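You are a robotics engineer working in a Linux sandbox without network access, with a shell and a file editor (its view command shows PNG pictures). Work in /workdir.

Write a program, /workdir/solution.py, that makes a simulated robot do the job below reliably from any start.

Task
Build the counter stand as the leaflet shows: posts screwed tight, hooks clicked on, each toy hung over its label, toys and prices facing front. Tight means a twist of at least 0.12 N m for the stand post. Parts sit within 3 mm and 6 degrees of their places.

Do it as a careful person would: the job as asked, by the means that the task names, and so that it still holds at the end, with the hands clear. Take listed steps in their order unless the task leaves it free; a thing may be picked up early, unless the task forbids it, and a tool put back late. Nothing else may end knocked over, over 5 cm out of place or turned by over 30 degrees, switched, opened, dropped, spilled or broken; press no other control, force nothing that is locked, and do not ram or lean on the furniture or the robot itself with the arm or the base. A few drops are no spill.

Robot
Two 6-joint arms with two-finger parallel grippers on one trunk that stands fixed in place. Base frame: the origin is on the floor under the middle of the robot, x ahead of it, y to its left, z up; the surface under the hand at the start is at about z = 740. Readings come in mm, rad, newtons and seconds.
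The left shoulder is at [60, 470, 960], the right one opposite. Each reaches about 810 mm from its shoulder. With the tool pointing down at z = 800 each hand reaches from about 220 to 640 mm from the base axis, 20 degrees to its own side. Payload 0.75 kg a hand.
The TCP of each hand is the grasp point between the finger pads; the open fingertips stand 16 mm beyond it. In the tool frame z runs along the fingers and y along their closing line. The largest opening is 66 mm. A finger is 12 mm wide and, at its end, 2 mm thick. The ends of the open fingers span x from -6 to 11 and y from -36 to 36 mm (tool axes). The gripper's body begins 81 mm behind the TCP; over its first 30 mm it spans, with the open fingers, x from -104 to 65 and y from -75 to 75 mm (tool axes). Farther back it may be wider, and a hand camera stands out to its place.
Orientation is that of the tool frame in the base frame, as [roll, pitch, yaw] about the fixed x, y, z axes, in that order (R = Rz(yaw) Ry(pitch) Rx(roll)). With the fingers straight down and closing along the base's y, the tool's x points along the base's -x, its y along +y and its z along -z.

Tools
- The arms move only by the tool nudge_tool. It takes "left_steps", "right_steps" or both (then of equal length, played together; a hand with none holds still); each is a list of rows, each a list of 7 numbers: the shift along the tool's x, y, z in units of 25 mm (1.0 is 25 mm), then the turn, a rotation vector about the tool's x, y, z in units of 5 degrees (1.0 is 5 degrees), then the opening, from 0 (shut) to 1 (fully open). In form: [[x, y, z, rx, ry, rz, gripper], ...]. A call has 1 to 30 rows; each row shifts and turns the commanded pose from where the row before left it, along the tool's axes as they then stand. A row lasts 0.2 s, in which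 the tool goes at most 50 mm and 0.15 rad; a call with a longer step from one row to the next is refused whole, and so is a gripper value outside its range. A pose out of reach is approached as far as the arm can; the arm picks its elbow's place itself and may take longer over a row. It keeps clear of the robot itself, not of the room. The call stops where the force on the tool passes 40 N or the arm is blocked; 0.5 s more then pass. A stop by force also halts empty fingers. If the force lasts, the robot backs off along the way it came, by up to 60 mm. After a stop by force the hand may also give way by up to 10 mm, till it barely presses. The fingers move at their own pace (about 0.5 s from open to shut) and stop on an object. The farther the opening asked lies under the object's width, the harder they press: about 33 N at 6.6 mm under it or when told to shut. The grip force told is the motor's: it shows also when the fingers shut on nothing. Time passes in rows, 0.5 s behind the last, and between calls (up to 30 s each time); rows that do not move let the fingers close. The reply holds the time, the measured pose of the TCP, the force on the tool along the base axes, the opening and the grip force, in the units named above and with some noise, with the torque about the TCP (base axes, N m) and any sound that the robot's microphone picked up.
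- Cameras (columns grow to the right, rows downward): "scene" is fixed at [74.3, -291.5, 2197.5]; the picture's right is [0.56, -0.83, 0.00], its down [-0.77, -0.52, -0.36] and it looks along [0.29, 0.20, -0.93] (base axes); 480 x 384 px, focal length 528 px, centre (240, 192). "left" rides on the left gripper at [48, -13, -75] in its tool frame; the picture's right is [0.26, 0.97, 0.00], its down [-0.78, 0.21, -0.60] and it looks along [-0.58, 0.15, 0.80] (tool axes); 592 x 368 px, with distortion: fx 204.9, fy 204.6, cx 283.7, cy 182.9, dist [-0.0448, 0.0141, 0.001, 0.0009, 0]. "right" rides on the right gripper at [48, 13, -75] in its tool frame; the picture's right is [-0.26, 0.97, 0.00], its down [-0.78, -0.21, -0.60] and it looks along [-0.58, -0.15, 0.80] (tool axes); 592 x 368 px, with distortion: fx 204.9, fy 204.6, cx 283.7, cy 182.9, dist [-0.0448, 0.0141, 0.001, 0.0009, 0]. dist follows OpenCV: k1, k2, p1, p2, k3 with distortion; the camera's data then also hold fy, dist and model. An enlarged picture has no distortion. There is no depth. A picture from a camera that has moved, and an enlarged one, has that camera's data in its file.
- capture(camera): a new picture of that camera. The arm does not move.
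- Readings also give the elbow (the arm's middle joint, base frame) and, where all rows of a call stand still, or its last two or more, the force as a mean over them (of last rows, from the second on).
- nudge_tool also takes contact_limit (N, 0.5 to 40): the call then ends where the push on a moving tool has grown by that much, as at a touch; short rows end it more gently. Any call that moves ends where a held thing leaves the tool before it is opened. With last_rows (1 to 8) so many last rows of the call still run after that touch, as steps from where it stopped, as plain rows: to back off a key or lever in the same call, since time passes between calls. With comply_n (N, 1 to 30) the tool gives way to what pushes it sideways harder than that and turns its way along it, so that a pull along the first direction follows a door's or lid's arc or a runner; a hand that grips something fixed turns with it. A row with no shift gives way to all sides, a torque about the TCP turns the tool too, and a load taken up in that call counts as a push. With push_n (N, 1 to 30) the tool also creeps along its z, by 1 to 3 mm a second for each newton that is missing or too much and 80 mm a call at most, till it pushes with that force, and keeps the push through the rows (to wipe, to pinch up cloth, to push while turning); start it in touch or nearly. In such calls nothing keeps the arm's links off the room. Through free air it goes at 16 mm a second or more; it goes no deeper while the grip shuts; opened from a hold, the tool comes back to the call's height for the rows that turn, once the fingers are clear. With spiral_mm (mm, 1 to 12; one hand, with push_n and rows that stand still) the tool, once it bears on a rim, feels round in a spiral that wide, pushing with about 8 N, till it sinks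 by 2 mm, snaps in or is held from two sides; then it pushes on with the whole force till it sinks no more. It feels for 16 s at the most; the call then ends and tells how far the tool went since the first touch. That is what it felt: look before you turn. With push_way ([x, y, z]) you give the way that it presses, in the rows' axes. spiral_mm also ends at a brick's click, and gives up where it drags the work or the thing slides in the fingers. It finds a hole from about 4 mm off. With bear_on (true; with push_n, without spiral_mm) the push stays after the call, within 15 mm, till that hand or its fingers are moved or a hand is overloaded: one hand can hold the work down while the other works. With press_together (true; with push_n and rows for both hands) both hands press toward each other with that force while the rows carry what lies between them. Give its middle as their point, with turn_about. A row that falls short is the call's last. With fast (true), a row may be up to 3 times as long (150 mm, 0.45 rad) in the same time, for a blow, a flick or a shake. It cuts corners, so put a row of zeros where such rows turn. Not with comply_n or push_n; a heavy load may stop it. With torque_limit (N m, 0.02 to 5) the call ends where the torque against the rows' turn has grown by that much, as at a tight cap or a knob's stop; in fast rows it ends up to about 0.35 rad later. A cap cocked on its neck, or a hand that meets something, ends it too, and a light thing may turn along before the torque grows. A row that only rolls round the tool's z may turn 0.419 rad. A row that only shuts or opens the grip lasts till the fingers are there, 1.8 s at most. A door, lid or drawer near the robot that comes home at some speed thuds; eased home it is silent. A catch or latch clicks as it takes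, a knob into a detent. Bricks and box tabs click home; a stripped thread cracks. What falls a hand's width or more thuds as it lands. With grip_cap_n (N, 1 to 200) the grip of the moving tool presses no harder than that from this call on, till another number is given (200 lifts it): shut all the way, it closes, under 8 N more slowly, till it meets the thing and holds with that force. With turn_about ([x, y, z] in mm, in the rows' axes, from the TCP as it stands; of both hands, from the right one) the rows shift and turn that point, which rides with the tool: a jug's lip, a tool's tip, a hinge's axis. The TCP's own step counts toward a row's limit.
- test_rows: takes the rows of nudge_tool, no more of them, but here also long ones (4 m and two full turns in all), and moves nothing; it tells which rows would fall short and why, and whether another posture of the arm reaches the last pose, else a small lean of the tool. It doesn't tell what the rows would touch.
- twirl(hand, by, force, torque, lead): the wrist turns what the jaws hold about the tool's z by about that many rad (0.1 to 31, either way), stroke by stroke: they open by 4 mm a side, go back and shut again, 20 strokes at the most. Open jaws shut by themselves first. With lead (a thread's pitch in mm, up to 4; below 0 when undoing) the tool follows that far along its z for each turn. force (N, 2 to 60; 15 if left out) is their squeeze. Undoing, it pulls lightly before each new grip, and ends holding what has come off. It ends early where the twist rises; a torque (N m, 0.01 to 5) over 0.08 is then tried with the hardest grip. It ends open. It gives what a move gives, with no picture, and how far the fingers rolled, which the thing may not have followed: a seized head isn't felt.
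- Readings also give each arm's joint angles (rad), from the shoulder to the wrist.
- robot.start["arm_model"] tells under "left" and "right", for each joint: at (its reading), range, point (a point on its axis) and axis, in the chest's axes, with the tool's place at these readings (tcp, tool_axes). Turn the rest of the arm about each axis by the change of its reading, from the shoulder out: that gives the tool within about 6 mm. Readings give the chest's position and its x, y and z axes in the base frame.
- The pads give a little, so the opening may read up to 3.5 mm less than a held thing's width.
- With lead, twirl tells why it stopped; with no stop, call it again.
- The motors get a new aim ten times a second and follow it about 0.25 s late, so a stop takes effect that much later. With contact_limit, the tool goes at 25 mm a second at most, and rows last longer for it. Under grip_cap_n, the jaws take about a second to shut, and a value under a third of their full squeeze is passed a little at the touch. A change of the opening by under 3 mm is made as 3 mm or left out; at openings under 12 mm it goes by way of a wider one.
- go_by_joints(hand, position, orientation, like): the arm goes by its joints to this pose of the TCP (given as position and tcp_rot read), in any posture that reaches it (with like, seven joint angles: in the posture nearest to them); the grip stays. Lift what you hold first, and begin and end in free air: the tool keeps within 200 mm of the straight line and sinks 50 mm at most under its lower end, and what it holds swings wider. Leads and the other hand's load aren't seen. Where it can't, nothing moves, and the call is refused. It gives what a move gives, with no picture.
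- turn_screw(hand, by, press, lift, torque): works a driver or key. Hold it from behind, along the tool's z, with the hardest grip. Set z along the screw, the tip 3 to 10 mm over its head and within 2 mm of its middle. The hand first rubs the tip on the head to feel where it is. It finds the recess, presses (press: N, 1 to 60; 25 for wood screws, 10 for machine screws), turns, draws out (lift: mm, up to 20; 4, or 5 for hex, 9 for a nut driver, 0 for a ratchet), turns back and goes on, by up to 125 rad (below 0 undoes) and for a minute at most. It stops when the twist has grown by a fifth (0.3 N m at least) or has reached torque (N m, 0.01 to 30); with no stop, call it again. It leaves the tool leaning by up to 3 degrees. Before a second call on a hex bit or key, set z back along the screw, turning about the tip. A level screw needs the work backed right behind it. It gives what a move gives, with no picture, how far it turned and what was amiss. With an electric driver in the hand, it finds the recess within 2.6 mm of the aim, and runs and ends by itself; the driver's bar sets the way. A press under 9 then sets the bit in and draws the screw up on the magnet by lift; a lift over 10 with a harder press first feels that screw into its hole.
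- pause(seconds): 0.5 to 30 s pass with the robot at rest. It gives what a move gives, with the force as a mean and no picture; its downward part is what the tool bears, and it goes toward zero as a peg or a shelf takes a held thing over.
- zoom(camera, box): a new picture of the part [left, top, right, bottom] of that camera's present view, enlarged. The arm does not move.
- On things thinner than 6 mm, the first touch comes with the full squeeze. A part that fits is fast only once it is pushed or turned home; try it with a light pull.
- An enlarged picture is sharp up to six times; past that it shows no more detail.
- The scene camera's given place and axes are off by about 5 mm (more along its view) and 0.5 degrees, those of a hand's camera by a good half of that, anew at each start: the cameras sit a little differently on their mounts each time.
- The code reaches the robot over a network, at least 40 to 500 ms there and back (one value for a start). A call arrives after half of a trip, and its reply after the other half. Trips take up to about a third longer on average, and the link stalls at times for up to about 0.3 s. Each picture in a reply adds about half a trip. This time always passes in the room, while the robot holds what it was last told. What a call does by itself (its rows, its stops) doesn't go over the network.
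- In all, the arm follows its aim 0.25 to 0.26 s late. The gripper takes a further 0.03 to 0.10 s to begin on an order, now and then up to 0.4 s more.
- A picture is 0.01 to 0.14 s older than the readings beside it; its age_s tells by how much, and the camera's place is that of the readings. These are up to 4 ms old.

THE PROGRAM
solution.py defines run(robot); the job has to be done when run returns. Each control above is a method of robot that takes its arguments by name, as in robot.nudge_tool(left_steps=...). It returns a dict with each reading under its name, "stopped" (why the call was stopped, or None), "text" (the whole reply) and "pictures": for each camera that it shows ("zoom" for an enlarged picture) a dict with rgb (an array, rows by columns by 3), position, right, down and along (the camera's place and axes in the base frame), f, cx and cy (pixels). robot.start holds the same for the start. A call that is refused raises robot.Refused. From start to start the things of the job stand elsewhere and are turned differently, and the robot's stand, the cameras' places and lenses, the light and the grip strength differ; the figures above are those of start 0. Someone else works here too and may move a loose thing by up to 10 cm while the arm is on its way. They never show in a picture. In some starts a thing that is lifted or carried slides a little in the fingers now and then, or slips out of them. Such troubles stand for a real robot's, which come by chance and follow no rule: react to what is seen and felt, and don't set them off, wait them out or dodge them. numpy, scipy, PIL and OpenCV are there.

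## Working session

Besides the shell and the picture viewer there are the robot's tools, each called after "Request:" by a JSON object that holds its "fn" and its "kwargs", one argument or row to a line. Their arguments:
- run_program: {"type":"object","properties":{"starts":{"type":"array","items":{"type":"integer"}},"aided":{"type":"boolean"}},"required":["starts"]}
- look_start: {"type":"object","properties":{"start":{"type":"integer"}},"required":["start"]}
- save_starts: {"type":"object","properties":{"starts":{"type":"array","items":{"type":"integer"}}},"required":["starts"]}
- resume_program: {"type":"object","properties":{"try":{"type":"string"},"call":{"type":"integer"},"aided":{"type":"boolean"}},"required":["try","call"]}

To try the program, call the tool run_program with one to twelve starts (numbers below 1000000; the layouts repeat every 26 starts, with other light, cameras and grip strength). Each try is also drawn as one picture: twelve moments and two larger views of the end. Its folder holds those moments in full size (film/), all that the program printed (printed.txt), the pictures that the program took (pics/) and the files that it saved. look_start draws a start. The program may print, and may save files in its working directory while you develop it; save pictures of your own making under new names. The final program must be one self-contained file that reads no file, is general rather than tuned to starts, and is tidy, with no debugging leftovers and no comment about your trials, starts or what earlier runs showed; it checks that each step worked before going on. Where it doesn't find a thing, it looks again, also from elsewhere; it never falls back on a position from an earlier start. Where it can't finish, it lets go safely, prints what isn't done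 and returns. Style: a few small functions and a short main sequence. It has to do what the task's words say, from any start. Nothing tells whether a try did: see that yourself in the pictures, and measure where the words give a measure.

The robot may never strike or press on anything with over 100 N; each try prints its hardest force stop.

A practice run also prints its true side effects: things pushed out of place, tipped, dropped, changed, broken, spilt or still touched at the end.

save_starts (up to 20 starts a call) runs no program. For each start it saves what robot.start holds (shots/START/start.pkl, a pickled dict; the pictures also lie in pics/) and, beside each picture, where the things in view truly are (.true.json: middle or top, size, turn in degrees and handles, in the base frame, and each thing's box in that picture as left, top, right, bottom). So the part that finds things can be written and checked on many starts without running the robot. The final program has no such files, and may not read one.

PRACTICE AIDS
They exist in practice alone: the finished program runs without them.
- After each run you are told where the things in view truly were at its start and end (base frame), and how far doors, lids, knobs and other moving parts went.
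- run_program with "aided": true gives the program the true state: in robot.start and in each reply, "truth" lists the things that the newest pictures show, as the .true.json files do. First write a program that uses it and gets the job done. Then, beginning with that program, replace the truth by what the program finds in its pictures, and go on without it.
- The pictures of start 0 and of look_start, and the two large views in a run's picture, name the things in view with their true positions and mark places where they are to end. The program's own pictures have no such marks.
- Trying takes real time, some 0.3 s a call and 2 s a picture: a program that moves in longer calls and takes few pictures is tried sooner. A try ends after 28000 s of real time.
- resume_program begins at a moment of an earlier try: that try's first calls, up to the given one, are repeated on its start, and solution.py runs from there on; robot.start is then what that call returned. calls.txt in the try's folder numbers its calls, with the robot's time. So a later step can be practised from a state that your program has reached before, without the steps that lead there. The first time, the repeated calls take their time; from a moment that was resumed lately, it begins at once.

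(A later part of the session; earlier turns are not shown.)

View /workdir/tmp/m.png

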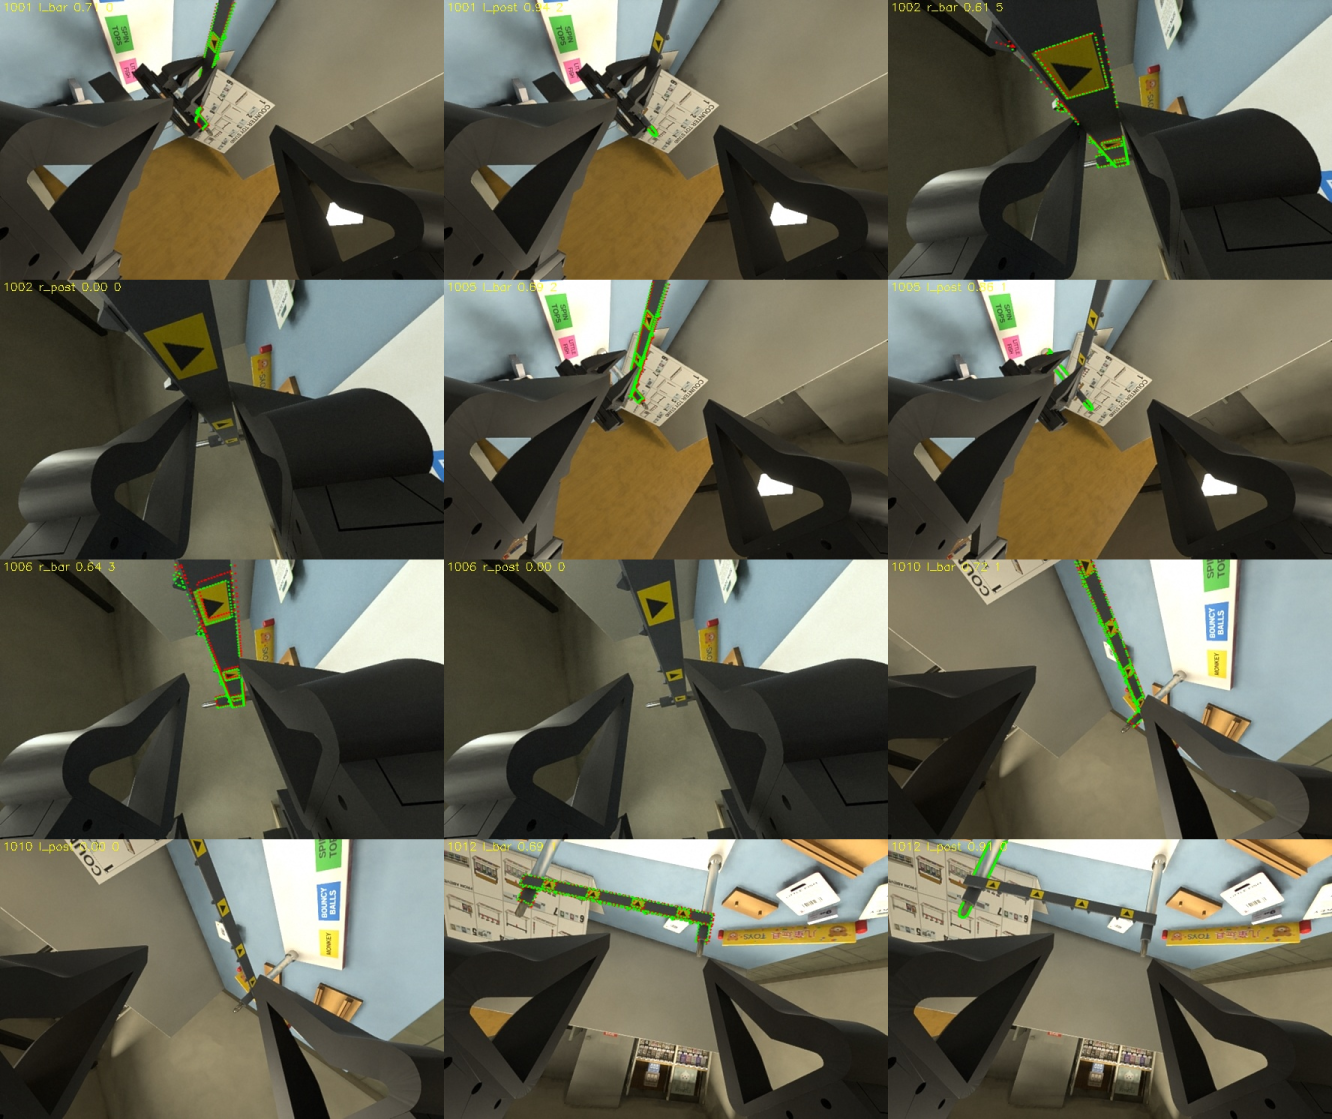

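```bash
cd /workdir; ./lg 055_start147 '.' 220 1026 1076 | head -70; cat src/50_arm*
```

```text
1026 fit l_bar ok 0.65 sur 0.5 inno [0 -0.2 0.1 0.3 0 0] at [547.8 107 919.2]
1027 move l 3 2.7s tcp [537.5 109.1 914.6] miss [0 1.8 -0.4] dq [3.7 -2.9 7.6 -6.3 -2.3 5.5] F [1.1 0.3 -0.4] w 16.5
1028 GRIP bar 3.5 3.6 26.3
1029 move l 4 2.5s tcp [537.1 108.9 923.7] miss [-1.7 1.4 -16] dq [-1.8 18.7 13.7 5.7 -10.8 4.9] F [0.6 -1.4 -6.9] w 3.6
1030 move l 6 2.9s tcp [534.8 111.2 944.6] miss [-4.4 4.2 -22.3] dq [-0.5 24.4 16 16 10.5 -1.9] F [-3.2 3.4 -8.6] w 3.6
1031 move l 7 3.1s tcp [535 111.7 959] miss [-5.1 5.3 -38.3] dq [-3.7 36.6 40 25.9 -1.6 -0.4] F [-6.6 2.4 -21.2] w 4.0
1032 TEXT ['stopped in row 9 (left hand): the held thing left the tool; the commanded pose is now the measured one']
1032 MISHAP stopped in row 9 (left hand): the held thing left the tool; the commanded pose is now the measured one [0.0, 35.7]
1035 move l 2 5.3s tcp [41.3 247.6 1119] miss [1.3 -2.4 -1] dq [11.5 7.8 -2.3 -5.1 -3.6 8.6] F [0.9 0.5 0.7] w 12.9
1036 fit s_base ok 0.97 sur 1.8 inno [-4.1 -2.3 -0.1 -0.1 0 0.5] at [506.5 102.4 752.5]
1037 fit s_rack ok 0.59 sur 0.1 inno [0 -0.1 -0.1 0 0 0.1] at [392.3 437 750]
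1038 fit s_rack ok 0.94 sur 0.1 inno [0 0 0.1 0 0 0] at [623.7 -229.1 760.8]
1039 fit s_rack ok 0.89 sur 0.5 inno [0.1 -0.1 -0.3 0.1 0 0] at [585.4 429.9 753]
1039 CHECKPOINT 1039
1039 INSTALL bar 2 2
1054 CAND bar 0.64 [0.53 0.46 0.14 0.12 0.15] [593 112 774.]
1056 move l 2 27.0s tcp [604.7 272.5 986.5] miss [-0.2 -1.1 -1.9] dq [-2.4 1.7 2.9 1.3 -3.3 -1.8] F [3.5 -0.1 0] w 12.9
1058 fit l_bar ok 0.61 sur 22.8 inno [8.8 22.2 21.1 11.6 1 0.1] at [575 116.6 798.6]
1059 move l 2 6.1s tcp [413.3 136.5 970.1] miss [-0.2 -0.2 -2.3] dq [-0.2 2.5 4.2 1.6 -5.9 -1.7] F [0 -1.2 0.2] w 65.7
1060 fit l_bar FAIL 0.51 sur 38.5 inno [4 0.6 -39.5 0.2 -0.9 0] at [575 116.6 798.6]
1061 move l 2 4.5s tcp [567.4 180.7 1016.5] miss [-0.4 0.9 0.1] dq [0.4 -3.8 5.7 2.5 -1.6 3.8] F [-1.7 0.5 -2] w 65.7
1062 fit l_bar FAIL 0.49 sur 1.2 inno [0.7 0.8 -5.6 0.1 -0.8 0] at [575 116.6 798.6]
1062 CONFIRM bar False [575.02 116.56 798.6]
1062 CAND bar 0.4 [0.29 0.27 0.16 0.13 0.14] [583 269 763.]
1062 CAND bar 0.64 [0.52 0.46 0.16 0.13 0.14] [592 109 778.]
1063 move l 2 9.7s tcp [602.4 219.4 985.2] miss [1.5 -0.6 1.4] dq [0 9.3 -21.1 -0.9 8.6 -4.1] F [5.6 -1.1 1.5] w 65.7
1064 fit l_bar ok 0.66 sur 20.9 inno [4.2 20.7 8.2 10.1 -4.5 -0.7] at [573.9 108.7 790.5]
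1065 move l 2 7.0s tcp [449.8 110.1 980.8] miss [-0.8 -0.4 -1.6] dq [-1 0.3 4.9 0 -5.5 -0.2] F [2.1 -2.1 1.4] w 65.7
1066 fit l_bar FAIL 0.18 sur 5.9 inno [1.7 -0.2 -8.1 -0.5 4 0.2] at [573.9 108.7 790.5]
1067 move l 2 5.6s tcp [618.3 213.7 997.5] miss [-1.3 1.6 2.7] dq [2.5 -8.8 7.5 -1.5 2.9 5.4] F [-7.2 2.3 -2.4] w 65.7
1068 fit l_bar ok 0.69 sur 7.4 inno [0.8 -1.7 -3.1 -1.8 1.3 0.3] at [573.9 109.5 787.7]
1068 CONFIRM bar True [573.91 109.52 787.66]
1068 PICK bar 1 0 0 141 16.4 62 [-170.86 5.68 41.58] [-0.19 -0.97 -0.17]
1070 move l 2 10.1s tcp [38.2 248.5 1120.2] miss [-1.4 -1.4 0.3] dq [-5.6 4.7 -4.6 0 -0.6 -7.7] F [-0.2 -0.1 1] w 65.7
1072 move r 2 6.6s tcp [568.6 -59.9 819.2] miss [4 0.1 5.9] dq [-4.4 -2.4 -8.3 -11.2 2.7 10] F [-0.4 -0.3 0.7] w 32.7
1073 move r 2 1.8s tcp [566.9 -61.5 815.3] miss [2.4 -1.5 2.1] dq [-1.8 2.9 -9.4 3.7 11.3 -0.7] F [-1 -2.1 0.7] w 32.7
1074 fit r_bar FAIL 0.21 sur 5.3 inno [-2.2 1.1 -5.4 -0.1 2.1 -0.1] at [573.9 109.5 787.7]
1075 fit s_bar FAIL 0.38 sur 6.2 inno [-0.5 -2.7 -0.3 0 1.6 0.8] at [573.9 109.5 787.7]
1076 fit l_bar FAIL 0.28 sur 8.5 inno [1.9 1.7 -9.8 -0.2 3.4 0.2] at [573.9 109.5 787.7]
1076 MISHAP the bar is not where it was [65.7, 32.7]
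# ------------------------------------------------------------------------------------------------------- the arms

AXES = [2, 1, 1, 2, 1, 2]
LINKS = pose([(0, 0, 0), (0, 0, 0), (59.55, 0, 300), (0, 0, 300), (0, 0, 0), (0, 0, 0), (0, 0, 199.7)])
SPINS = np.pad(np.cross(np.eye(3), np.eye(3)[AXES, None]), [(0, 0), (0, 1), (0, 1)])
LOWEST, HIGHEST = np.array([-2.4, -1.5, 0.55, -3.0, 0.22, -3.0]), np.array([2.4, 1.2, 2.85, 3.0, 2.15, 3.0])
SWAY = np.array([600, 600, 450, 200, 250, 150])
STIFFNESS = np.array([43, 265, 227, 78, 37, 10.4]) * 1000
WEIGHTS = [(1, 7.8, (20, 0, 200)), (2, 4.9, (0, 0, 100)), (3, 3.9, (0, 0, -50)), (5, 6.9, (-9, 0, 91))]
SHOULDERS = box([60], (470, -470), [960])
CAMERA_PLACES = {"left": (48.2, -13.0, -74.8), "right": (48.05, 12.55, -75.4)}
WOBBLE = scatter(0.45, 0.08)
WIDEST = 66.0


def bends(joints):
    joints = joints[..., None, None]
    return np.eye(4) + np.sin(joints) * SPINS + (1 - np.cos(joints)) * (SPINS @ SPINS)


def chain(links, joints):
    """The poses of the six links and of the tool."""
    turns, poses = bends(joints), [np.eye(4)]
    for k in range(6):
        poses.append(poses[-1] @ links[k] @ turns[..., k, :, :])
    return poses[1:] + [poses[-1] @ links[6]]


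def joints_for(tool):
    """Joint angles of an ideal arm, elbow up and wrist bent forward, for a tool pose given from its shoulder."""
    x, y, z = np.moveaxis(tool[..., :3, 3] - LINKS[6, 2, 3] * tool[..., :3, 2], -1, 0)
    upper, fore, crook = norm(LINKS[2, :3, 3]), LINKS[3, 2, 3], np.arctan2(LINKS[2, 0, 3], LINKS[2, 2, 3])
    elbow = np.arccos(np.clip((x * x + y * y + z * z - upper ** 2 - fore ** 2) / (2 * upper * fore), -1, 1))
    lean = np.arctan2(np.hypot(x, y), z) - np.arctan2(fore * np.sin(elbow), upper + fore * np.cos(elbow))
    joints = np.stack([np.arctan2(y, x), lean - crook, elbow + crook, 0 * x, 0 * x, 0 * x], -1)
    rest = chain(LINKS, joints)[2][..., :3, :3].swapaxes(-1, -2) @ tool[..., :3, :3]
    joints[..., 3] = np.arctan2(rest[..., 1, 2], rest[..., 0, 2])
    joints[..., 4] = np.arccos(rest[..., 2, 2].clip(-1, 1))
    joints[..., 5] = np.arctan2(rest[..., 2, 1], -rest[..., 2, 0])
    return joints


def levers(links, point):
    """The joints' torques for a unit force at a point and for a unit torque."""
    axes = np.stack([link[..., :3, axis] for link, axis in zip(links, AXES)], -2)
    return np.cross(axes, point[..., None, :] - np.stack([link[..., :3, 3] for link in links[:6]], -2)), axes


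def leeway(joints):
    """How far, in rad, the joints are from their ends, and the wrist from coming over the shoulder."""
    lean, elbow = joints[..., 1], joints[..., 2]
    ahead = 0.2 * np.cos(lean) + np.sin(lean) + np.sin(lean + elbow) - 0.27
    return np.minimum(np.minimum(joints - LOWEST, HIGHEST - joints).min(-1), ahead)


def finger_balls():
    depths, *sides = np.array([(-z, *xs, *ys) for z, xs, ys in FINGER_SECTIONS]).T
    balls, z = [], 14.0
    while z > -75:
        left, right, inner, outer = (np.interp(-z, depths, side) for side in sides)
        r = (outer - inner) / 2
        balls += [(x, inner + r, z, r)
                  for x in np.linspace(left + 0.7 * r, right - 0.7 * r, 2 + int((right - left) / (2 * r + 3)))]
        z -= r + 2
    return np.vstack([balls, np.multiply(balls, [1, -1, 1, 1])])


FINGER_BALLS = finger_balls()
PALM_BALLS = np.array([*((x, y, -92, 19) for x in (-18, 8) for y in range(-63, 64, 21)),
                       *((x, y, z, 20) for x, z in [(51, -85), (45, -105), (-90, -106), (-90, -122), (-60, -108)]
                         for y in both(13)), *((-8, 0, z, 40) for z in (-125, -160, -200))], float)


def hand_balls(width):
    fingers = FINGER_BALLS + np.sign(FINGER_BALLS) * [0, 0.5, 0, 0] * np.asarray(width)[..., None, None]
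    return np.concatenate([fingers, 0 * fingers[..., :1, :] + PALM_BALLS], -2)


def hand_shapes(tool, width):
    return [(PALM, tool)] + [(finger, tool @ pose(y * Y)) for finger, y in zip(FINGERS, both(width / 2))]


def moved(transform, balls):
    centres = apply(transform, balls[..., :3])
    return np.concatenate([centres, 0 * centres[..., :1] + balls[..., 3:]], -1)


def clearance(balls, obstacles, enough=30.0):
    """For each set of balls, its least distance from the obstacles (shape, pose), but no more than `enough`."""
    flat = balls.reshape(-1, 4)
    gaps, columns = np.full(len(flat), enough), flat.T.copy()
    reach = columns[3] + enough
    for shape, placed in obstacles:
        axes = placed[:3, :3]
        middle, half = axes @ shape.middle + placed[:3, 3], abs(axes) @ (shape.high - shape.middle)
        near = np.flatnonzero(abs(columns[2] - middle[2]) < reach + half[2])
        for k in (1, 0):
            near = near[abs(columns[k, near] - middle[k]) < reach[near] + half[k]]
        if len(near):
            found = shape.distance((flat[near, :3] - placed[:3, 3]) @ axes) - flat[near, 3]
            gaps[near] = np.minimum(gaps[near], found)
    return gaps.reshape(balls.shape[:-1]).min(-1)


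def straighten(path, clear_part):
    """Cuts those corners of a path that can be cut."""
    for _ in range(2):
        rest, path = np.vstack([np.linspace(a, b, 4)[:-1] for a, b in itertools.pairwise(path)]), [path[-1]]
        while len(rest):
            first = next((k for k, joints in enumerate(rest[:-1]) if clear_part(path[-1], joints) == 1), len(rest) - 1)
            path, rest = [*path, rest[first]], rest[:first]


class Camera(Frame):
    def __init__(self, belief, name, data, arm=None):
        self.name, self.arm, self.told = name, arm, camera_pose(data)
        self.focal, self.centre = data["f"], np.array([data["cx"], data["cy"]])
        self.size = np.array(data["rgb"].shape[1::-1])
        if arm:
            self.told = pose(CAMERA_PLACES[name], turn_of(inv(arm.tool.pose) @ self.told))
        super().__init__(belief, arm and arm.tool, self.told, scatter(2.5, 0.3) if arm else scatter((5, 5, 10), 0.5))

    def covers(self, point):
        x, y, z = apply(inv(self.pose), point)
        return (np.abs([x, y]) * self.focal < 0.65 * self.size * z).all()


class Arm:
    """An arm whose true geometry is learnt from pictures, and whose sag and stiction are learnt as it moves."""
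    strength = 0.0

    def __init__(self, world, side):
        self.world, self.side, self.sign = world, side, 1 if side == "left" else -1
        self.shoulder = pose(SHOULDERS[int(side == "right")])
        self.links = [Frame(world.belief, None, self.shoulder, scatter(7, (0.4, 0.4, 1)))]
        for link, axis, offset in zip(LINKS[1:], AXES[1:], (0.7, 0.7, 3, 3, 3)):
            cov = scatter(1, 0.2 + offset * np.eye(3)[axis])
            self.links.append(Frame(world.belief, self.links[-1], link, cov))
        self.tool = Frame(world.belief, self.links[-1], LINKS[6], WOBBLE)
        self.tips = Body(world.belief, "fingertips", FINGERTIPS)
        self.tips.put(self.tool, np.eye(4), scatter(0.1, 0.2))
        self.read(world.robot.start)
        self.camera = Camera(world.belief, side, world.robot.start["pictures"][side], self)
        self.aim, self.astray, self.goal = self.reading, True, self.joints
        self.opening, self.held = WIDEST, None
        self.give = np.array([[0, -1.5, -1, 0, 0, 0], [0, -2.4, -2.7, -13, -7, 0], [4.5, 11, 6.7, 2, 2, 5]]).T / 1000
        self.give_cov = np.eye(3) * (abs(self.give[:, None]) / 4 + [0.002, 0, 0]) ** 2

    def read(self, reply):
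        turn = Rotation.from_euler("xyz", reply[self.side + "_tcp_rot"]).as_rotvec()
        self.reading, self.width = pose(reply[self.side + "_position"], turn), reply[self.side + "_width"]
        self.moment, self.squeeze = reply[self.side + "_moment"], reply[self.side + "_gripper_force"]
        self.force, self.strength = np.array(reply[self.side + "_wrist_force"]), max(self.strength, self.squeeze)
        self.bend_to(self.reading)

    def bend_to(self, reading):
        self.joints = joints_for(inv(self.shoulder) @ reading)
        for link, bend in zip(self.links, bends(self.joints)):
            link.joint = bend

    @property
    def other(self):
        return next(arm for arm in self.world.arms if arm is not self)

    @property
    def carried(self):
        """The held part, and any that clings to it."""
        return [part for part in self.world.parts if part.parent is self.tool]

    def has_hold(self, width):
        """Whether the shut fingers have something so wide between them. On nothing they squeeze less hard."""
        return self.width > 0.9 * width - 2 and self.squeeze > 0.84 * self.strength

    def release(self):
        """Notes that the hand is empty. What it still seemed to carry will have to be looked for."""
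        for part in self.carried:
            part.hang_on(None)
            part.known = False
        self.held = None

    def poses(self, joints):
        return chain([frame.local for frame in (*self.links, self.tool)], joints)

    def solve(self, tool):
        """Joint angles for true tool poses; those out of reach come out with no leeway."""
        back = inv(self.links[0].local)
        joints = ideal = joints_for(back @ tool)
        for _ in range(3):
            joints = (joints + ideal - joints_for(back @ self.poses(joints)[6]) + np.pi) % (2 * np.pi) - np.pi
        return np.where(leeway(ideal)[..., None] > -0.12, joints, ideal)

    def shapes(self, joints=None, width=None):
        links = self.poses(self.joints if joints is None else joints)
        hand = hand_shapes(links[6], self.width if width is None else width)
        return [(UPPER_ARM, links[1]), (FOREARM, links[3])] + hand

    def obstacles(self):
        return self.world.obstacles(*self.carried) + self.other.shapes()

    def room(self, joints, obstacles, width=None, load=None):
        """How far the arm, and the balls of a load in its tool, stay from the obstacles and from the arm itself."""
        links = self.poses(joints)
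        hand = moved(links[6], hand_balls(self.width if width is None else width))
        if load is not None:
            hand = np.concatenate([moved(links[6], load), hand], -2)
        fore = moved(links[3], np.array([(0, 0, z, 40) for z in range(-300, 0, 50)]))
        inside = (hand[..., :-3, :3] - links[3][..., None, :3, 3]) @ links[3][..., :3, :3] - FOREARM.middle
        own = (abs(inside) - FOREARM.high + FOREARM.middle).max(-1) - hand[..., :-3, 3] + 20
        return np.minimum(clearance(np.concatenate([hand, fore], -2), obstacles), own.min(-1))

    def effort(self, steps, obstacles, widths, least=0.8):
        """How awkward it is for the tool to pass through these poses in turn; infinite where it cannot."""
        joints = self.solve(np.array(steps))
        ease, swing = leeway(joints).min(0), abs(np.diff(joints, axis=0)).max((0, -1))
        able, gaps = (ease > 0) & (swing < 0.9), np.zeros(ease.shape)
        if able.any():
            gaps[able] = self.room(joints[:, able], obstacles, np.broadcast_to(widths, able.shape)[able]).min(0)
        costs = 3 * np.exp(-ease.clip(0) / 0.2) + swing + 4 * np.exp((least - gaps.clip(least)) / 3)
        return np.where(able & (gaps > least), costs, np.inf)

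    def load(self):
        return np.vstack([moved(part.local, part.kind.balls) for part in self.carried]) if self.held else None

    def give_terms(self, joints, ways):
        links = chain(LINKS, joints)
        gravity = sum(-weight * levers(links, apply(links[k], point))[0][..., 2] * (np.arange(6) <= k)
                      for k, weight, point in WEIGHTS) / 1000
        return np.stack(np.broadcast_arrays(1.0, gravity, ways), -1)

    def command(self, joints, ways=0.0):
        """What the motors have to be told for joints that move these ways to get to these angles."""
        return joints + (self.give * self.give_terms(joints, ways)).sum(-1)

    def aim_for(self, commands):
        return self.shoulder @ chain(LINKS, commands)[6]

    def play(self, commands):
        aims = [self.aim]
        for aim in self.aim_for(commands):
            aims.extend(line(aims[-1], aim, 49)[1:])
        steps = inv(aims[:-1]) @ np.array(aims[1:])
        rows = np.c_[steps[:, :3, 3] / 25, turn_of(steps) / (5 * DEG), np.full(len(steps), self.opening / WIDEST)]
        for some in np.array_split(rows, 1 + (len(rows) - 1) // 30):
            self.send(some.tolist())
        self.aim = aims[-1]

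    def send(self, rows):
        reply = self.world.call("nudge_tool", **{self.side + "_steps": rows})
        if reply["stopped"] or "out of reach" in reply["text"]:
            self.halt(reply["stopped"] or f"the {self.side} arm fell short")

    def halt(self, reason):
        self.aim, self.astray, self.goal = self.reading, True, self.joints
        raise Mishap(reason)

    def grip(self, opening):
        self.opening = float(np.clip(opening, 0, WIDEST))
        self.send([[0.0] * 6 + [self.opening / WIDEST]])

    def open_to(self, opening):
        if abs(opening - self.opening) > 1:
            self.grip(opening)

    def follow(self, path, pace=40.0, free=True, push=0.0):
        """Goes along a path of joint angles at `pace` mm a row. `push` is added to the motors' aims on the way."""
        path = np.vstack([np.linspace(a, b, 16) for a, b in itertools.pairwise(path)])
        tools = chain(LINKS, path)[6]
        steps = twist_of(inv(tools[:-1]) @ tools[1:])
        lengths = np.max([norm(steps[:, :3], axis=1), 330 * norm(steps[:, 3:], axis=1),
                          200 * abs(np.diff(path, axis=0)).max(1)], 0) + 1e-6
        gone = np.cumsum(lengths) - lengths / 2
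        rows = np.r_[0, np.cumsum(lengths / np.minimum(pace, 10 + np.minimum(gone, gone[-1] - gone)))]
        times = np.linspace(0, rows[-1], 2 + int(rows[-1]))
        joints = np.array([np.interp(times, rows, column) for column in path.T]).T
        ways = np.tanh(np.diff(joints, axis=0) / 0.0003)
        commands = self.command(np.vstack([joints, joints[[-1] * 3]]),
                                np.vstack([ways[0], ways, ways[[-1, -1]], 0 * ways[0]]))
        commands[1:-1] += push
        self.play(commands)
        if abs(self.joints - joints[-1])[:3].max() > 0.15:
            self.halt(f"the {self.side} arm is not where it was sent")
        self.goal = joints[-1]
        self.arrive(norm(joints[-1] - joints[0]), ways[-1], free)

    def arrive(self, distance, ways, free):
        """Forgets what held only for the last posture, and learns from where the joints came to rest."""
        kept = np.exp(-distance / 0.8)
        self.tool.local = LINKS[6] @ screw(kept * twist_of(inv(LINKS[6]) @ self.tool.local))
        self.tool.fade(kept)
        self.tool.loosen((1 - kept ** 2) * WOBBLE)
        self.give_cov[:, 0, 0] += (1 - kept ** 2) * 0.0015 ** 2 + 0.0004 ** 2
        if free and norm(self.force) < 9:
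            terms = self.give_terms(self.goal, ways)
            shared = (self.give_cov @ terms[..., None])[..., 0]
            gain = shared * (abs(ways) > 0.8)[:, None] / ((shared * terms).sum(1) + 0.0025 ** 2)[:, None]
            self.give += gain * (self.goal - self.joints).clip(-0.02, 0.02)[:, None]
            self.give_cov -= gain[..., None] * shared[:, None]

    def glide(self, tool, pace=12.0, free=True):
        """Moves the tool along a straight line."""
        path = self.solve(line(self.tool.pose, tool, 10))
        if leeway(path).min() < -0.03 or abs(np.diff(path, axis=0)).max() > 0.5:
            raise NoWay(f"the {self.side} arm cannot follow a straight line here")
        self.follow(path, pace, free)

    def press(self, force, point, wiggle):
        """Pushes for a moment with a force (N) at a point, circling by so many mm round the line of the push."""
        links = self.poses(self.goal)
        circle = self.solve(pose(wiggle * apply(facing(0 * Z, force, (1, 2, 3)), compass(6))) @ links[6])
        self.follow(np.vstack([self.goal, circle, self.goal]), 2, False, levers(links, point)[0] @ force / STIFFNESS)

    def settle(self, tool, point=(0, 0, 0), within=1.2):
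        """Brings the tool, in free air, to a pose near by, until the given point of it is there."""
        for _ in range(5):
            miss = inv(tool) @ self.tool.pose
            if norm(apply(miss, point) - point, axis=-1).max() < within and norm(turn_of(miss)) < within / 120:
                return
            self.glide(tool)
            within *= 1.1
        if norm((self.tool.pose - tool)[:3, 3]) > 9:
            raise Mishap(f"the {self.side} hand is held up")

    def detour(self, joints, spread):
        """A random posture near the given one, mostly with the hand higher up and drawn back."""
        if RANDOM.random() < spread / 3:
            return (joints + RANDOM.normal((0, -0.2, 0, 0, 0, 0), 170 / SWAY)).clip(LOWEST + 0.05, HIGHEST - 0.05)
        tool = self.poses(joints)[6] @ pose(RANDOM.uniform(-50, 0) * Z, RANDOM.normal(0, 0.2 * spread, 3))
        return self.solve(pose(RANDOM.normal((-20, 0, 70 - 30 * spread), 10 + 70 * spread)) @ tool)

    def route(self, goal):
        """A clear path of joint angles to the goal. Trees of paths grow from both ends till they meet."""
        ends, load, groups = np.array([self.joints, goal]), self.load(), {}
        for obstacle in self.obstacles():
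            groups.setdefault(self.room(ends, [obstacle], load=load).min() < 0, []).append(obstacle)
        tools = self.poses(ends)[6]
        end_gaps = np.array([self.room(ends, group, load=load) for group in groups.values()])

        def clear_part(start, end):
            joints = np.linspace(start, end, int(norm((end - start) * SWAY) / 18) + 3)[1:]
            away = norm(self.poses(joints)[6][:, None, :3, 3] - tools[:, :3, 3], axis=2)
            clear = leeway(joints) > min(leeway(ends).min(), 0) - 0.05
            for group, gaps in zip(groups.values(), end_gaps):
                needed = np.minimum(np.minimum(gaps - 1, 0.7 * gaps) + 0.2 * (away - 30).clip(0), 25).min(1)
                clear &= self.room(joints, group, load=load) > np.minimum(needed, caution * needed)
            return 1 if clear.all() else 0.8 * clear.argmin() / len(clear)

        trees = [ends[:1]], [ends[1:]]
        for k in range(700 if end_gaps[:, 1].min() > -3 else 0):
            near, far, caution = trees[k % 2], trees[1 - k % 2], np.interp(k, (100, 600), (1, 0.4))
            target = self.detour(near[RANDOM.integers(len(near))][-1], min(k / 30, 1)) if k else ends[0]
            if k and leeway(target) < 0:
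                continue
            for tree in (near, far):
                path = tree[norm(([path[-1] for path in tree] - target) * SWAY, axis=1).argmin()]
                part = clear_part(path[-1], target)
                target = path[-1] + part * (target - path[-1])
                tree.append(np.vstack([path, target]))
            if part == 1:
                return straighten(np.vstack([trees[0][-1][:-1], trees[1][-1][::-1]]), clear_part)
        raise NoWay(f"no clear way for the {self.side} arm")

    def park(self):
        goal = self.solve(facing((40, 250 * self.sign, 1120), -Z, self.sign * X))
        if abs(goal - self.joints).max() > 0.1:
            self.travel(goal)

    def duck(self, eye, spots):
        """If the arm hides many of the spots from the eye, takes it to a place over the trunk where it hides few."""
        if hidden(spots, eye, self.shapes()).mean() > 0.05:
            postures = RANDOM.uniform(LOWEST + 0.05, HIGHEST - 0.05, (3000, 6)) * [1, 1, 1, 0, 1, 0]
            x, y = self.poses(postures)[6][:, :2, 3].T
            postures = postures[(abs(x) < 200) & (abs(y) < 600) & (leeway(postures) > 0.04)]
            self.travel(min([self.joints, *postures[self.room(postures, self.obstacles()) > 29]],
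                            key=lambda joints: hidden(spots, eye, self.shapes(joints)).sum()))

    def travel(self, goal):
        """Goes through free air to the given joint angles."""
        if self.astray:
            command = self.command(self.joints)
            self.aim, self.astray = self.aim_for(command), False
            like = np.insert(command * np.where(np.equal(AXES, 2), -self.sign, 1), 2, 0)
            self.world.call("go_by_joints", hand=self.side, position=self.aim[:3, 3].tolist(), like=like.tolist(),
                            orientation=Rotation.from_matrix(self.aim[:3, :3]).as_euler("xyz").tolist())
        self.follow(self.route(goal))
```

```bash
cd /workdir; ./lg 055_start157 'INSTALL|MISHAP|SITS|PICK|GRIP|HANDOVER|SEAT|CAND|CONFIRM|TEXT' 200 900 | head -80; ls runs/055_start157 runs/055_start157/film
```

```text
911 GRIP hook 3.0 2.7 33.6
913 SEAT 0.4
940 SITS hook ([[-0.1, 0.2, 1.3]], [0.8, 1.2, -0.0])
951 TEXT ['heard: snap']
952 INSTALL hook 5 0
952 PICK hook 1 0 0 116 3.6 164 [7.16 -29.96 18.96] [-0.66 0.34 -0.66]
965 GRIP hook 3.0 2.3 32.8
966 SEAT 0.6
1013 SITS hook ([[1.3, 1.0, 1.2]], [2.2, -2.7, 0.2])
1023 TEXT ['heard: snap']
1024 INSTALL hook 6 0
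1024 PICK hook 1 0 0 100 3.3 240 [3.87 -29.96 21.15] [-0.36 0.34 -0.87]
1031 GRIP hook 3.0 2.3 33.1
1032 SEAT 0.6
1081 SITS hook ([[0.2, 0.6, 1.4]], [2.4, -1.1, 0.3])
1092 TEXT ['heard: snap']
1093 INSTALL hook 3 2
1110 CAND hook 1 [0.16] [614 -217 783.]
1110 CAND hook 1 [0.16] [613 -263 783.]
1110 CAND hook 1 [0.15] [613 -309 783.]
1110 CAND hook 1 [0.15] [613 -355 783.]
1110 CAND hook 1 [0.16] [614 -217 783.]
1110 CAND hook 1 [0.16] [613 -263 783.]
1110 CAND hook 1 [0.15] [613 -309 783.]
1110 CAND hook 1 [0.15] [613 -355 783.]
1110 CAND hook 0.36 [0.3 0.25 0.21 0.22] [420 361 750.]
1116 CAND hook 1 [0.2] [614 -217 783.]
1116 CAND hook 1 [0.19] [613 -263 783.]
1116 CAND hook 1 [0.18] [613 -309 783.]
1116 CAND hook 1 [0.18] [613 -355 783.]
1116 CAND hook 1 [0.2] [614 -217 783.]
1116 CAND hook 1 [0.19] [613 -263 783.]
1116 CAND hook 1 [0.18] [613 -309 783.]
1116 CAND hook 1 [0.18] [613 -355 783.]
1116 CAND hook 0.48 [0.36 0.37 0.33 0.37 0.42] [483 135 765.]
1122 CONFIRM hook False [493.34 145.83 751.11]
1122 CAND hook 0.46 [0.41 0.37 0.33 0.33 0.4 0.34] [497 82 761.]
1124 CONFIRM hook False [496.99 81.9 760.69]
1124 CAND hook 0.45 [0.38 0.43 0.43 0.37] [504 -126 767.]
1128 CONFIRM hook False [499.02 -129.33 764.75]
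1128 CAND hook 0.45 [0.39 0.36 0.36 0.32 0.35 0.33] [566 207 766.]
1131 CONFIRM hook False [562.87 198.92 782.33]
1131 CAND hook 0.45 [0.3 0.44 0.36 0.34 0.36] [478 54 775.]
1134 CONFIRM hook False [473.16 75.23 769.52]
1134 CAND hook 0.45 [0.32 0.27 0.34 0.33 0.35] [510 -1 764.]
1137 CONFIRM hook False [494.78 -20.71 755.94]
1137 CAND hook 0.45 [0.29 0.34 0.31 0.37 0.31 0.33] [520 -89 763.]
1139 CONFIRM hook False [499.86 -90.81 769.9]
1139 CAND hook 0.44 [0.37 0.31 0.35 0.36] [488 -19 775.]
1141 CONFIRM hook False [495.88 -39.7 768.11]
1141 CAND hook 0.43 [0.33 0.32 0.3] [650 -137 776.]
1141 CAND hook 0.43 [0.36 0.35 0.3 0.32 0.29 0.32] [539 -160 769.]
1143 CONFIRM hook False [548.33 -158.14 776.4]
1143 CAND hook 0.42 [0.37 0.34 0.33] [461 159 775.]
1147 CONFIRM hook False [472.11 181.62 759.33]
1147 CAND hook 0.42 [0.35 0.33 0.37 0.37 0.31 0.34] [489 180 768.]
1153 CONFIRM hook False [498.86 193.16 752.4]
1153 CAND hook 0.42 [0.33 0.33 0.27 0.27 0.25 0.26] [557 178 776.]
1153 CAND hook 0.42 [0.33 0.32 0.34 0.34 0.29 0.31] [623 -31 774.]
1157 CONFIRM hook False [629.96 -34.53 764.8]
1157 CAND hook 0.41 [0.35] [474 158 790.]
1160 CONFIRM hook False [473.66 158.45 790.28]
1160 CAND hook 0.41 [0.4 0.31] [552 208 785.]
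1162 CONFIRM hook False [554.81 219.52 768.16]
1167 CAND hook 1 [0.09] [613 -218 783.]
1167 CAND hook 1 [0.1] [613 -264 783.]
1167 CAND hook 1 [0.16] [612 -310 783.]
1167 CAND hook 1 [0.12] [612 -356 783.]
1167 CAND hook 1 [0.09] [613 -218 783.]
1167 CAND hook 1 [0.1] [613 -264 783.]
1167 CAND hook 1 [0.16] [612 -310 783.]
1167 CAND hook 1 [0.12] [612 -356 783.]
1172 CAND hook 1 [0.16] [613 -218 783.]
1172 CAND hook 1 [0.13] [613 -264 783.]
1172 CAND hook 1 [0.11] [612 -310 783.]
1172 CAND hook 1 [0.12] [612 -356 783.]
1172 CAND hook 1 [0.16] [613 -218 783.]
1172 CAND hook 1 [0.13] [613 -264 783.]
1172 CAND hook 1 [0.11] [612 -310 783.]
1172 CAND hook 1 [0.12] [612 -356 783.]
runs/055_start157:
calls.txt
film
film.png
fits
log.txt
pics
plan1110.jpg
plan1110.pkl
plan1116.jpg
plan1116.pkl
plan1167.jpg
plan1167.pkl
plan1172.jpg
plan1172.pkl
plan1177.jpg
plan1177.pkl
plan1182.jpg
plan1182.pkl
plan1189.jpg
plan1189.pkl
plan1193.jpg
plan1193.pkl
plan1198.jpg
plan1198.pkl
plan1203.jpg
plan1203.pkl
plan1224.jpg
plan1224.pkl
plan1230.jpg
plan1230.pkl
plan1280.jpg
plan1280.pkl
plan1285.jpg
plan1285.pkl
plan1292.jpg
plan1292.pkl
plan1300.jpg
plan1300.pkl
plan1307.jpg
plan1307.pkl
plan1313.jpg
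plan1313.pkl
plan1319.jpg
plan1319.pkl
plan1324.jpg
plan1324.pkl
plan1344.jpg
plan1344.pkl
plan1350.jpg
plan1350.pkl
plan1420.jpg
plan1420.pkl
plan1424.jpg
plan1424.pkl
plan1431.jpg
plan1431.pkl
plan1436.jpg
plan1436.pkl
plan1445.jpg
plan1445.pkl
plan1449.jpg
plan1449.pkl
plan1455.jpg
plan1455.pkl
plan1460.jpg
plan1460.pkl
plan1481.jpg
plan1481.pkl
plan1487.jpg
plan1487.pkl
plan1538.jpg
plan1538.pkl
plan1542.jpg
plan1542.pkl
plan1546.jpg
plan1546.pkl
plan1551.jpg
plan1551.pkl
plan1559.jpg
plan1559.pkl
plan1564.jpg
plan1564.pkl
plan1569.jpg
plan1569.pkl
plan1574.jpg
plan1574.pkl
plan1595.jpg
plan1595.pkl
plan1601.jpg
plan1601.pkl
plan1659.jpg
plan1659.pkl
plan1666.jpg
plan1666.pkl
plan1672.jpg
plan1672.pkl
plan1677.jpg
plan1677.pkl
plan1683.jpg
plan1683.pkl
plan1688.jpg
plan1688.pkl
plan1694.jpg
plan1694.pkl
plan1699.jpg
plan1699.pkl
plan208.jpg
plan208.pkl
plan21.jpg
plan21.pkl
plan57.jpg
plan57.pkl
plan783.jpg
plan783.pkl
plan789.jpg
plan789.pkl
plan843.jpg
plan843.pkl
plan848.jpg
plan848.pkl
plan854.jpg
plan854.pkl
plan858.jpg
plan858.pkl
plan865.jpg
plan865.pkl
plan870.jpg
plan870.pkl
plan876.jpg
plan876.pkl
plan881.jpg
plan881.pkl
printed.txt
solution.py
state_1024.pkl
state_1093.pkl
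state_1209.pkl
state_1329.pkl
state_1466.pkl
state_1580.pkl
state_214.pkl
state_350.pkl
state_600.pkl
state_682.pkl
state_768.pkl
state_890.pkl
state_952.pkl
state_seen.pkl

runs/055_start157/film:
00_0s.png
01_83s.png
02_161s.png
03_344s.png
04_539s.png
05_918s.png
06_1133s.png
07_1557s.png
08_1915s.png
09_2623s.png
10_3070s.png
11_3479s.png
```

```bash
cd /workdir; ./lg 055_start157 '.' 200 700 770 | grep -v "FAIL$" | tail -60; P=hook ./fm 055_start157 1129-1131 1161-1162 750-766
```

```text
728 fit l_hook ok 0.64 sur 7.4 inno [-0.4 0.5 -1.2 0.9 0.2 -0.5] at [528.4 160 935.2]
728 fit l_bar ok 0.59 sur 2.1 inno [-0.4 0.2 1 -0.1 0 0.1] at [590.2 40.8 918.5]
728 STEP 1 ([[0.8, 4.6, 20.5]], [5.9, -0.7, 0.7]) [-2.8 1.3 5.4]
729 move l 8 3.2s tcp [482.6 163.4 934.5] miss [1.8 -0.8 2.7] dq [-0.9 0.4 -7.3 -4.9 2.8 -2.9] F [0.9 -1.4 1.7] w 3.1
730 fit r_hook ok 0.57 sur 14.7 inno [2.1 1.2 5 4.5 -1.6 1.4] at [528.4 159.4 931.3]
730 fit r_bar ok 0.73 sur 0.3 inno [0 -0.6 0 -0.1 0 0] at [589.7 40.6 918.5]
731 fit l_hook FAIL 0.49 sur 2.5 inno [-0.2 0.1 -0.8 0.2 0.8 -0.3] at [528.8 159.1 932.2]
731 fit l_bar ok 0.64 sur 1.9 inno [-0.3 0.1 0.9 -0.1 0.1 0.1] at [590 40.6 918.5]
731 STEP 1 ([[1.0, 5.9, 19.7]], [8.9, -1.8, 2.3]) [0.9 -1.4 1.7]
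732 move l 8 3.2s tcp [481.6 164.1 934.4] miss [0.9 -0.1 2.8] dq [-0.6 -4 0.8 -8.2 1.1 -0.4] F [-0.8 0.6 1.3] w 2.7
733 fit r_hook ok 0.62 sur 3.0 inno [0.7 -0.1 -0.7 1.7 -2.5 0.8] at [527.7 159.6 930.5]
733 fit r_bar ok 0.73 sur 0.1 inno [0 -0.2 0 -0.1 0 0] at [589.8 40.6 918.5]
734 fit l_hook ok 0.57 sur 5.5 inno [-0.7 0 -1.6 0.1 0.5 -0.3] at [528.6 159.8 931.3]
734 fit l_bar ok 0.60 sur 1.5 inno [-0.1 0 0.8 -0.1 0.1 0] at [590.1 40.5 918.5]
734 STEP 1 ([[0.3, 6.0, 19.7]], [10.2, -4.3, 2.8]) [-0.8 0.6 1.3]
735 move l 2 2.1s tcp [484.7 164.9 947.1] miss [5.6 2.3 4.4] dq [6 -4.1 -8 -8.6 -5.5 -3] F [-0.8 0.4 0.8] w 1.6
736 move l 2 1.7s tcp [485.1 165.6 951] miss [5.9 4.4 -1.2] dq [10.3 5.9 -5 -7.9 -4.2 3.8] F [3 0.1 -1.5] w 1.6
737 fit s_base ok 0.97 sur 0.3 inno [-0.2 0.6 -0.3 0 0 0] at [551.3 35.6 752.5]
738 fit r_hook FAIL 0.11 sur 0.4 inno [-0.1 -0.2 -0.4 0 0 0] at [531.6 163.3 946.5]
738 fit r_bar ok 0.62 sur 1.6 inno [-0.4 -0.7 -0.2 -0.1 0 0.2] at [590 41 918.5]
739 fit s_hook FAIL 0.32 sur 0.8 inno [0.5 -0.3 -0.2 0 0 -0.1] at [531.7 163.3 946.5]
739 fit s_bar ok 0.80 sur 1.1 inno [0.4 -0.4 -0.3 0 0 -0.2] at [589.9 40.7 918.4]
740 move l 9 3.4s tcp [490.1 171.7 959.6] miss [10.1 5.8 1.4] dq [15.1 7.1 -15.5 -10 -6.1 0.4] F [7.5 -1.7 -2.2] w 1.6
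741 move l 3 1.7s tcp [489 172.2 957.7] miss [8.9 6.2 -0.5] dq [14.9 6.9 -6.6 -14.8 -7 3.3] F [7 -1.4 -2.5] w 2.0
742 move l 3 1.6s tcp [487 172.3 958.1] miss [6.9 6.4 -0.1] dq [15.1 1.3 -4.2 -3.1 -7.7 1.8] F [6 -1 -1.7] w 2.0
743 move l 2 1.6s tcp [486.3 172.8 958.2] miss [6.2 6.9 0] dq [15.4 -1.3 2.1 -7.2 -7.7 2.2] F [8.4 -0.8 -1.4] w 2.0
744 move l 2 1.6s tcp [485.9 172.4 958] miss [5.8 6.5 -0.2] dq [15.2 -0.1 -1.9 -0.2 -6.1 1.5] F [8.6 0 -2.9] w 2.0
745 fit r_hook FAIL 0.33 sur 18.8 inno [0.8 -0.9 -3.5 0.1 0.1 0.1] at [530.5 167.9 944.5]
745 fit r_bar ok 0.52 sur 4.2 inno [-0.6 -0.9 -0.6 -0.2 -0.1 0.2] at [589.8 40.9 918.4]
746 fit l_hook FAIL 0.20 sur 0.5 inno [-0.3 0.4 0 0 0 0] at [531.2 167.6 944.9]
746 fit l_bar ok 0.56 sur 6.3 inno [-0.7 -1.7 -0.3 -0.1 0 0.3] at [589.7 40.8 918.4]
747 fit s_hook FAIL 0.42 sur 12.5 inno [2.1 1.7 -0.3 -0.2 -0.2 -0.3] at [532.8 167.7 945.8]
747 fit s_bar ok 0.80 sur 11.7 inno [-1.1 -1.9 -0.4 0 -0.1 0.3] at [588.9 41.2 918.3]
748 move l 3 2.3s tcp [483.6 173.1 957.9] miss [5.1 7.3 -0.3] dq [16.2 -1.3 5.8 -8.1 -3.2 9.7] F [8.8 -0.4 -2.8] w 2.0
749 move l 2 1.5s tcp [483.9 172.6 958.6] miss [5.4 6.8 0.4] dq [15.5 -1.1 2.3 -6.2 -2.9 5] F [8 0.8 -3] w 2.0
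750 move l 2 1.6s tcp [484.7 172.1 959.4] miss [6.2 6.3 1.2] dq [15.2 -0.7 -4.6 -0.5 -4.1 -2.4] F [8 1.9 -0.9] w 1.6
751 move l 2 1.6s tcp [483.6 171.9 958.2] miss [5.2 6.1 0] dq [13.8 -1.2 1.6 -4.6 -5.2 5] F [5.1 1.6 -1.9] w 2.0
752 move l 2 1.5s tcp [484 171.1 958.9] miss [5.5 5.3 0.7] dq [12.5 0.5 -2.6 -5.3 -3.4 -0.4] F [6.6 2.6 -2.5] w 2.0
753 move l 4 2.6s tcp [476.6 164.7 939.5] miss [-1.7 -1.1 7.4] dq [-1.8 -10.6 0.9 -3.6 13.2 6.9] F [3.1 2.1 2.8] w 4.3
754 fit r_hook FAIL 0.39 sur 3.0 inno [-2.2 1.1 5.6 0 -2.4 1.1] at [521.2 159 926.7]
754 fit r_bar ok 0.73 sur 11.6 inno [-2 -2.8 -0.2 -0.1 0 0.6] at [585.4 42.5 918.4]
755 fit l_hook FAIL 0.47 sur 8.2 inno [4.3 -0.5 -1.9 2.6 1.5 -2.2] at [521.8 159 926.9]
755 fit l_bar ok 0.68 sur 2.9 inno [0 0.8 1 -0.1 0.1 0.1] at [585.5 42.4 918.4]
755 STEP 1 ([[3.6, 2.7, 8.1]], [0.7, -1.0, -0.9]) [3.1 2.1 2.8]
756 move l 8 3.3s tcp [474.3 162.4 933.4] miss [-3.3 -3.4 1.9] dq [-8.6 -3.3 4.8 -6.6 5 2.7] F [5.1 1.9 0.2] w 4.7
757 fit r_hook FAIL 0.34 sur 5.3 inno [-3.7 2 7.4 3.1 2 1.3] at [518.7 156.8 919.8]
757 fit r_bar ok 0.74 sur 0.3 inno [0 -0.2 0.2 -0.1 0 0.1] at [585.6 42.6 918.4]
758 fit l_hook FAIL 0.37 sur 2.2 inno [2.7 1.6 5.5 1.3 1.3 -0.3] at [519.3 156.4 920.3]
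758 fit l_bar ok 0.66 sur 1.1 inno [-0.1 -0.1 0.4 -0.1 0.2 0] at [585.7 42.5 918.4]
758 STEP 1 ([[5.7, 0.3, 1.4]], [-0.0, -0.6, -1.0]) [5.1 1.9 0.2]
759 TEXT ['heard: thud', 'stopped in row 7 (left hand): the held thing left the tool; the commanded pose is now the measured one']
759 MISHAP stopped in row 7 (left hand): the held thing left the tool; the commanded pose is now the measured one [0.0, 65.5]
763 move l 3 9.0s tcp [33.6 256 1116.6] miss [-6.7 5.8 -3.5] dq [-44 -8 17.7 12.2 7.5 -1] F [0.1 1 -1.3] w 12.9
764 move r 2 5.2s tcp [38.8 -247.7 1116.8] miss [-2 1.7 -2.8] dq [5.1 4.9 6 3.3 -9.6 3.1] F [-0.4 -1.3 -1] w 65.5
765 fit s_base ok 0.98 sur 0.2 inno [0.3 0.4 -0.2 -0.1 0 0.1] at [547.5 36.3 752.5]
766 fit s_rack ok 0.66 sur 0.5 inno [-4.2 1.9 0 -0.1 0 0.1] at [451.5 398.3 750]
767 fit s_rack ok 0.79 sur 0.2 inno [-0.1 2 0 0 0 -0.3] at [629.7 -285.7 760.8]
768 fit s_rack ok 0.95 sur 0.4 inno [1.2 1.1 -0.3 0.1 0 -0.4] at [696.2 382 753]
768 CHECKPOINT 768
768 INSTALL hook 3 1
```

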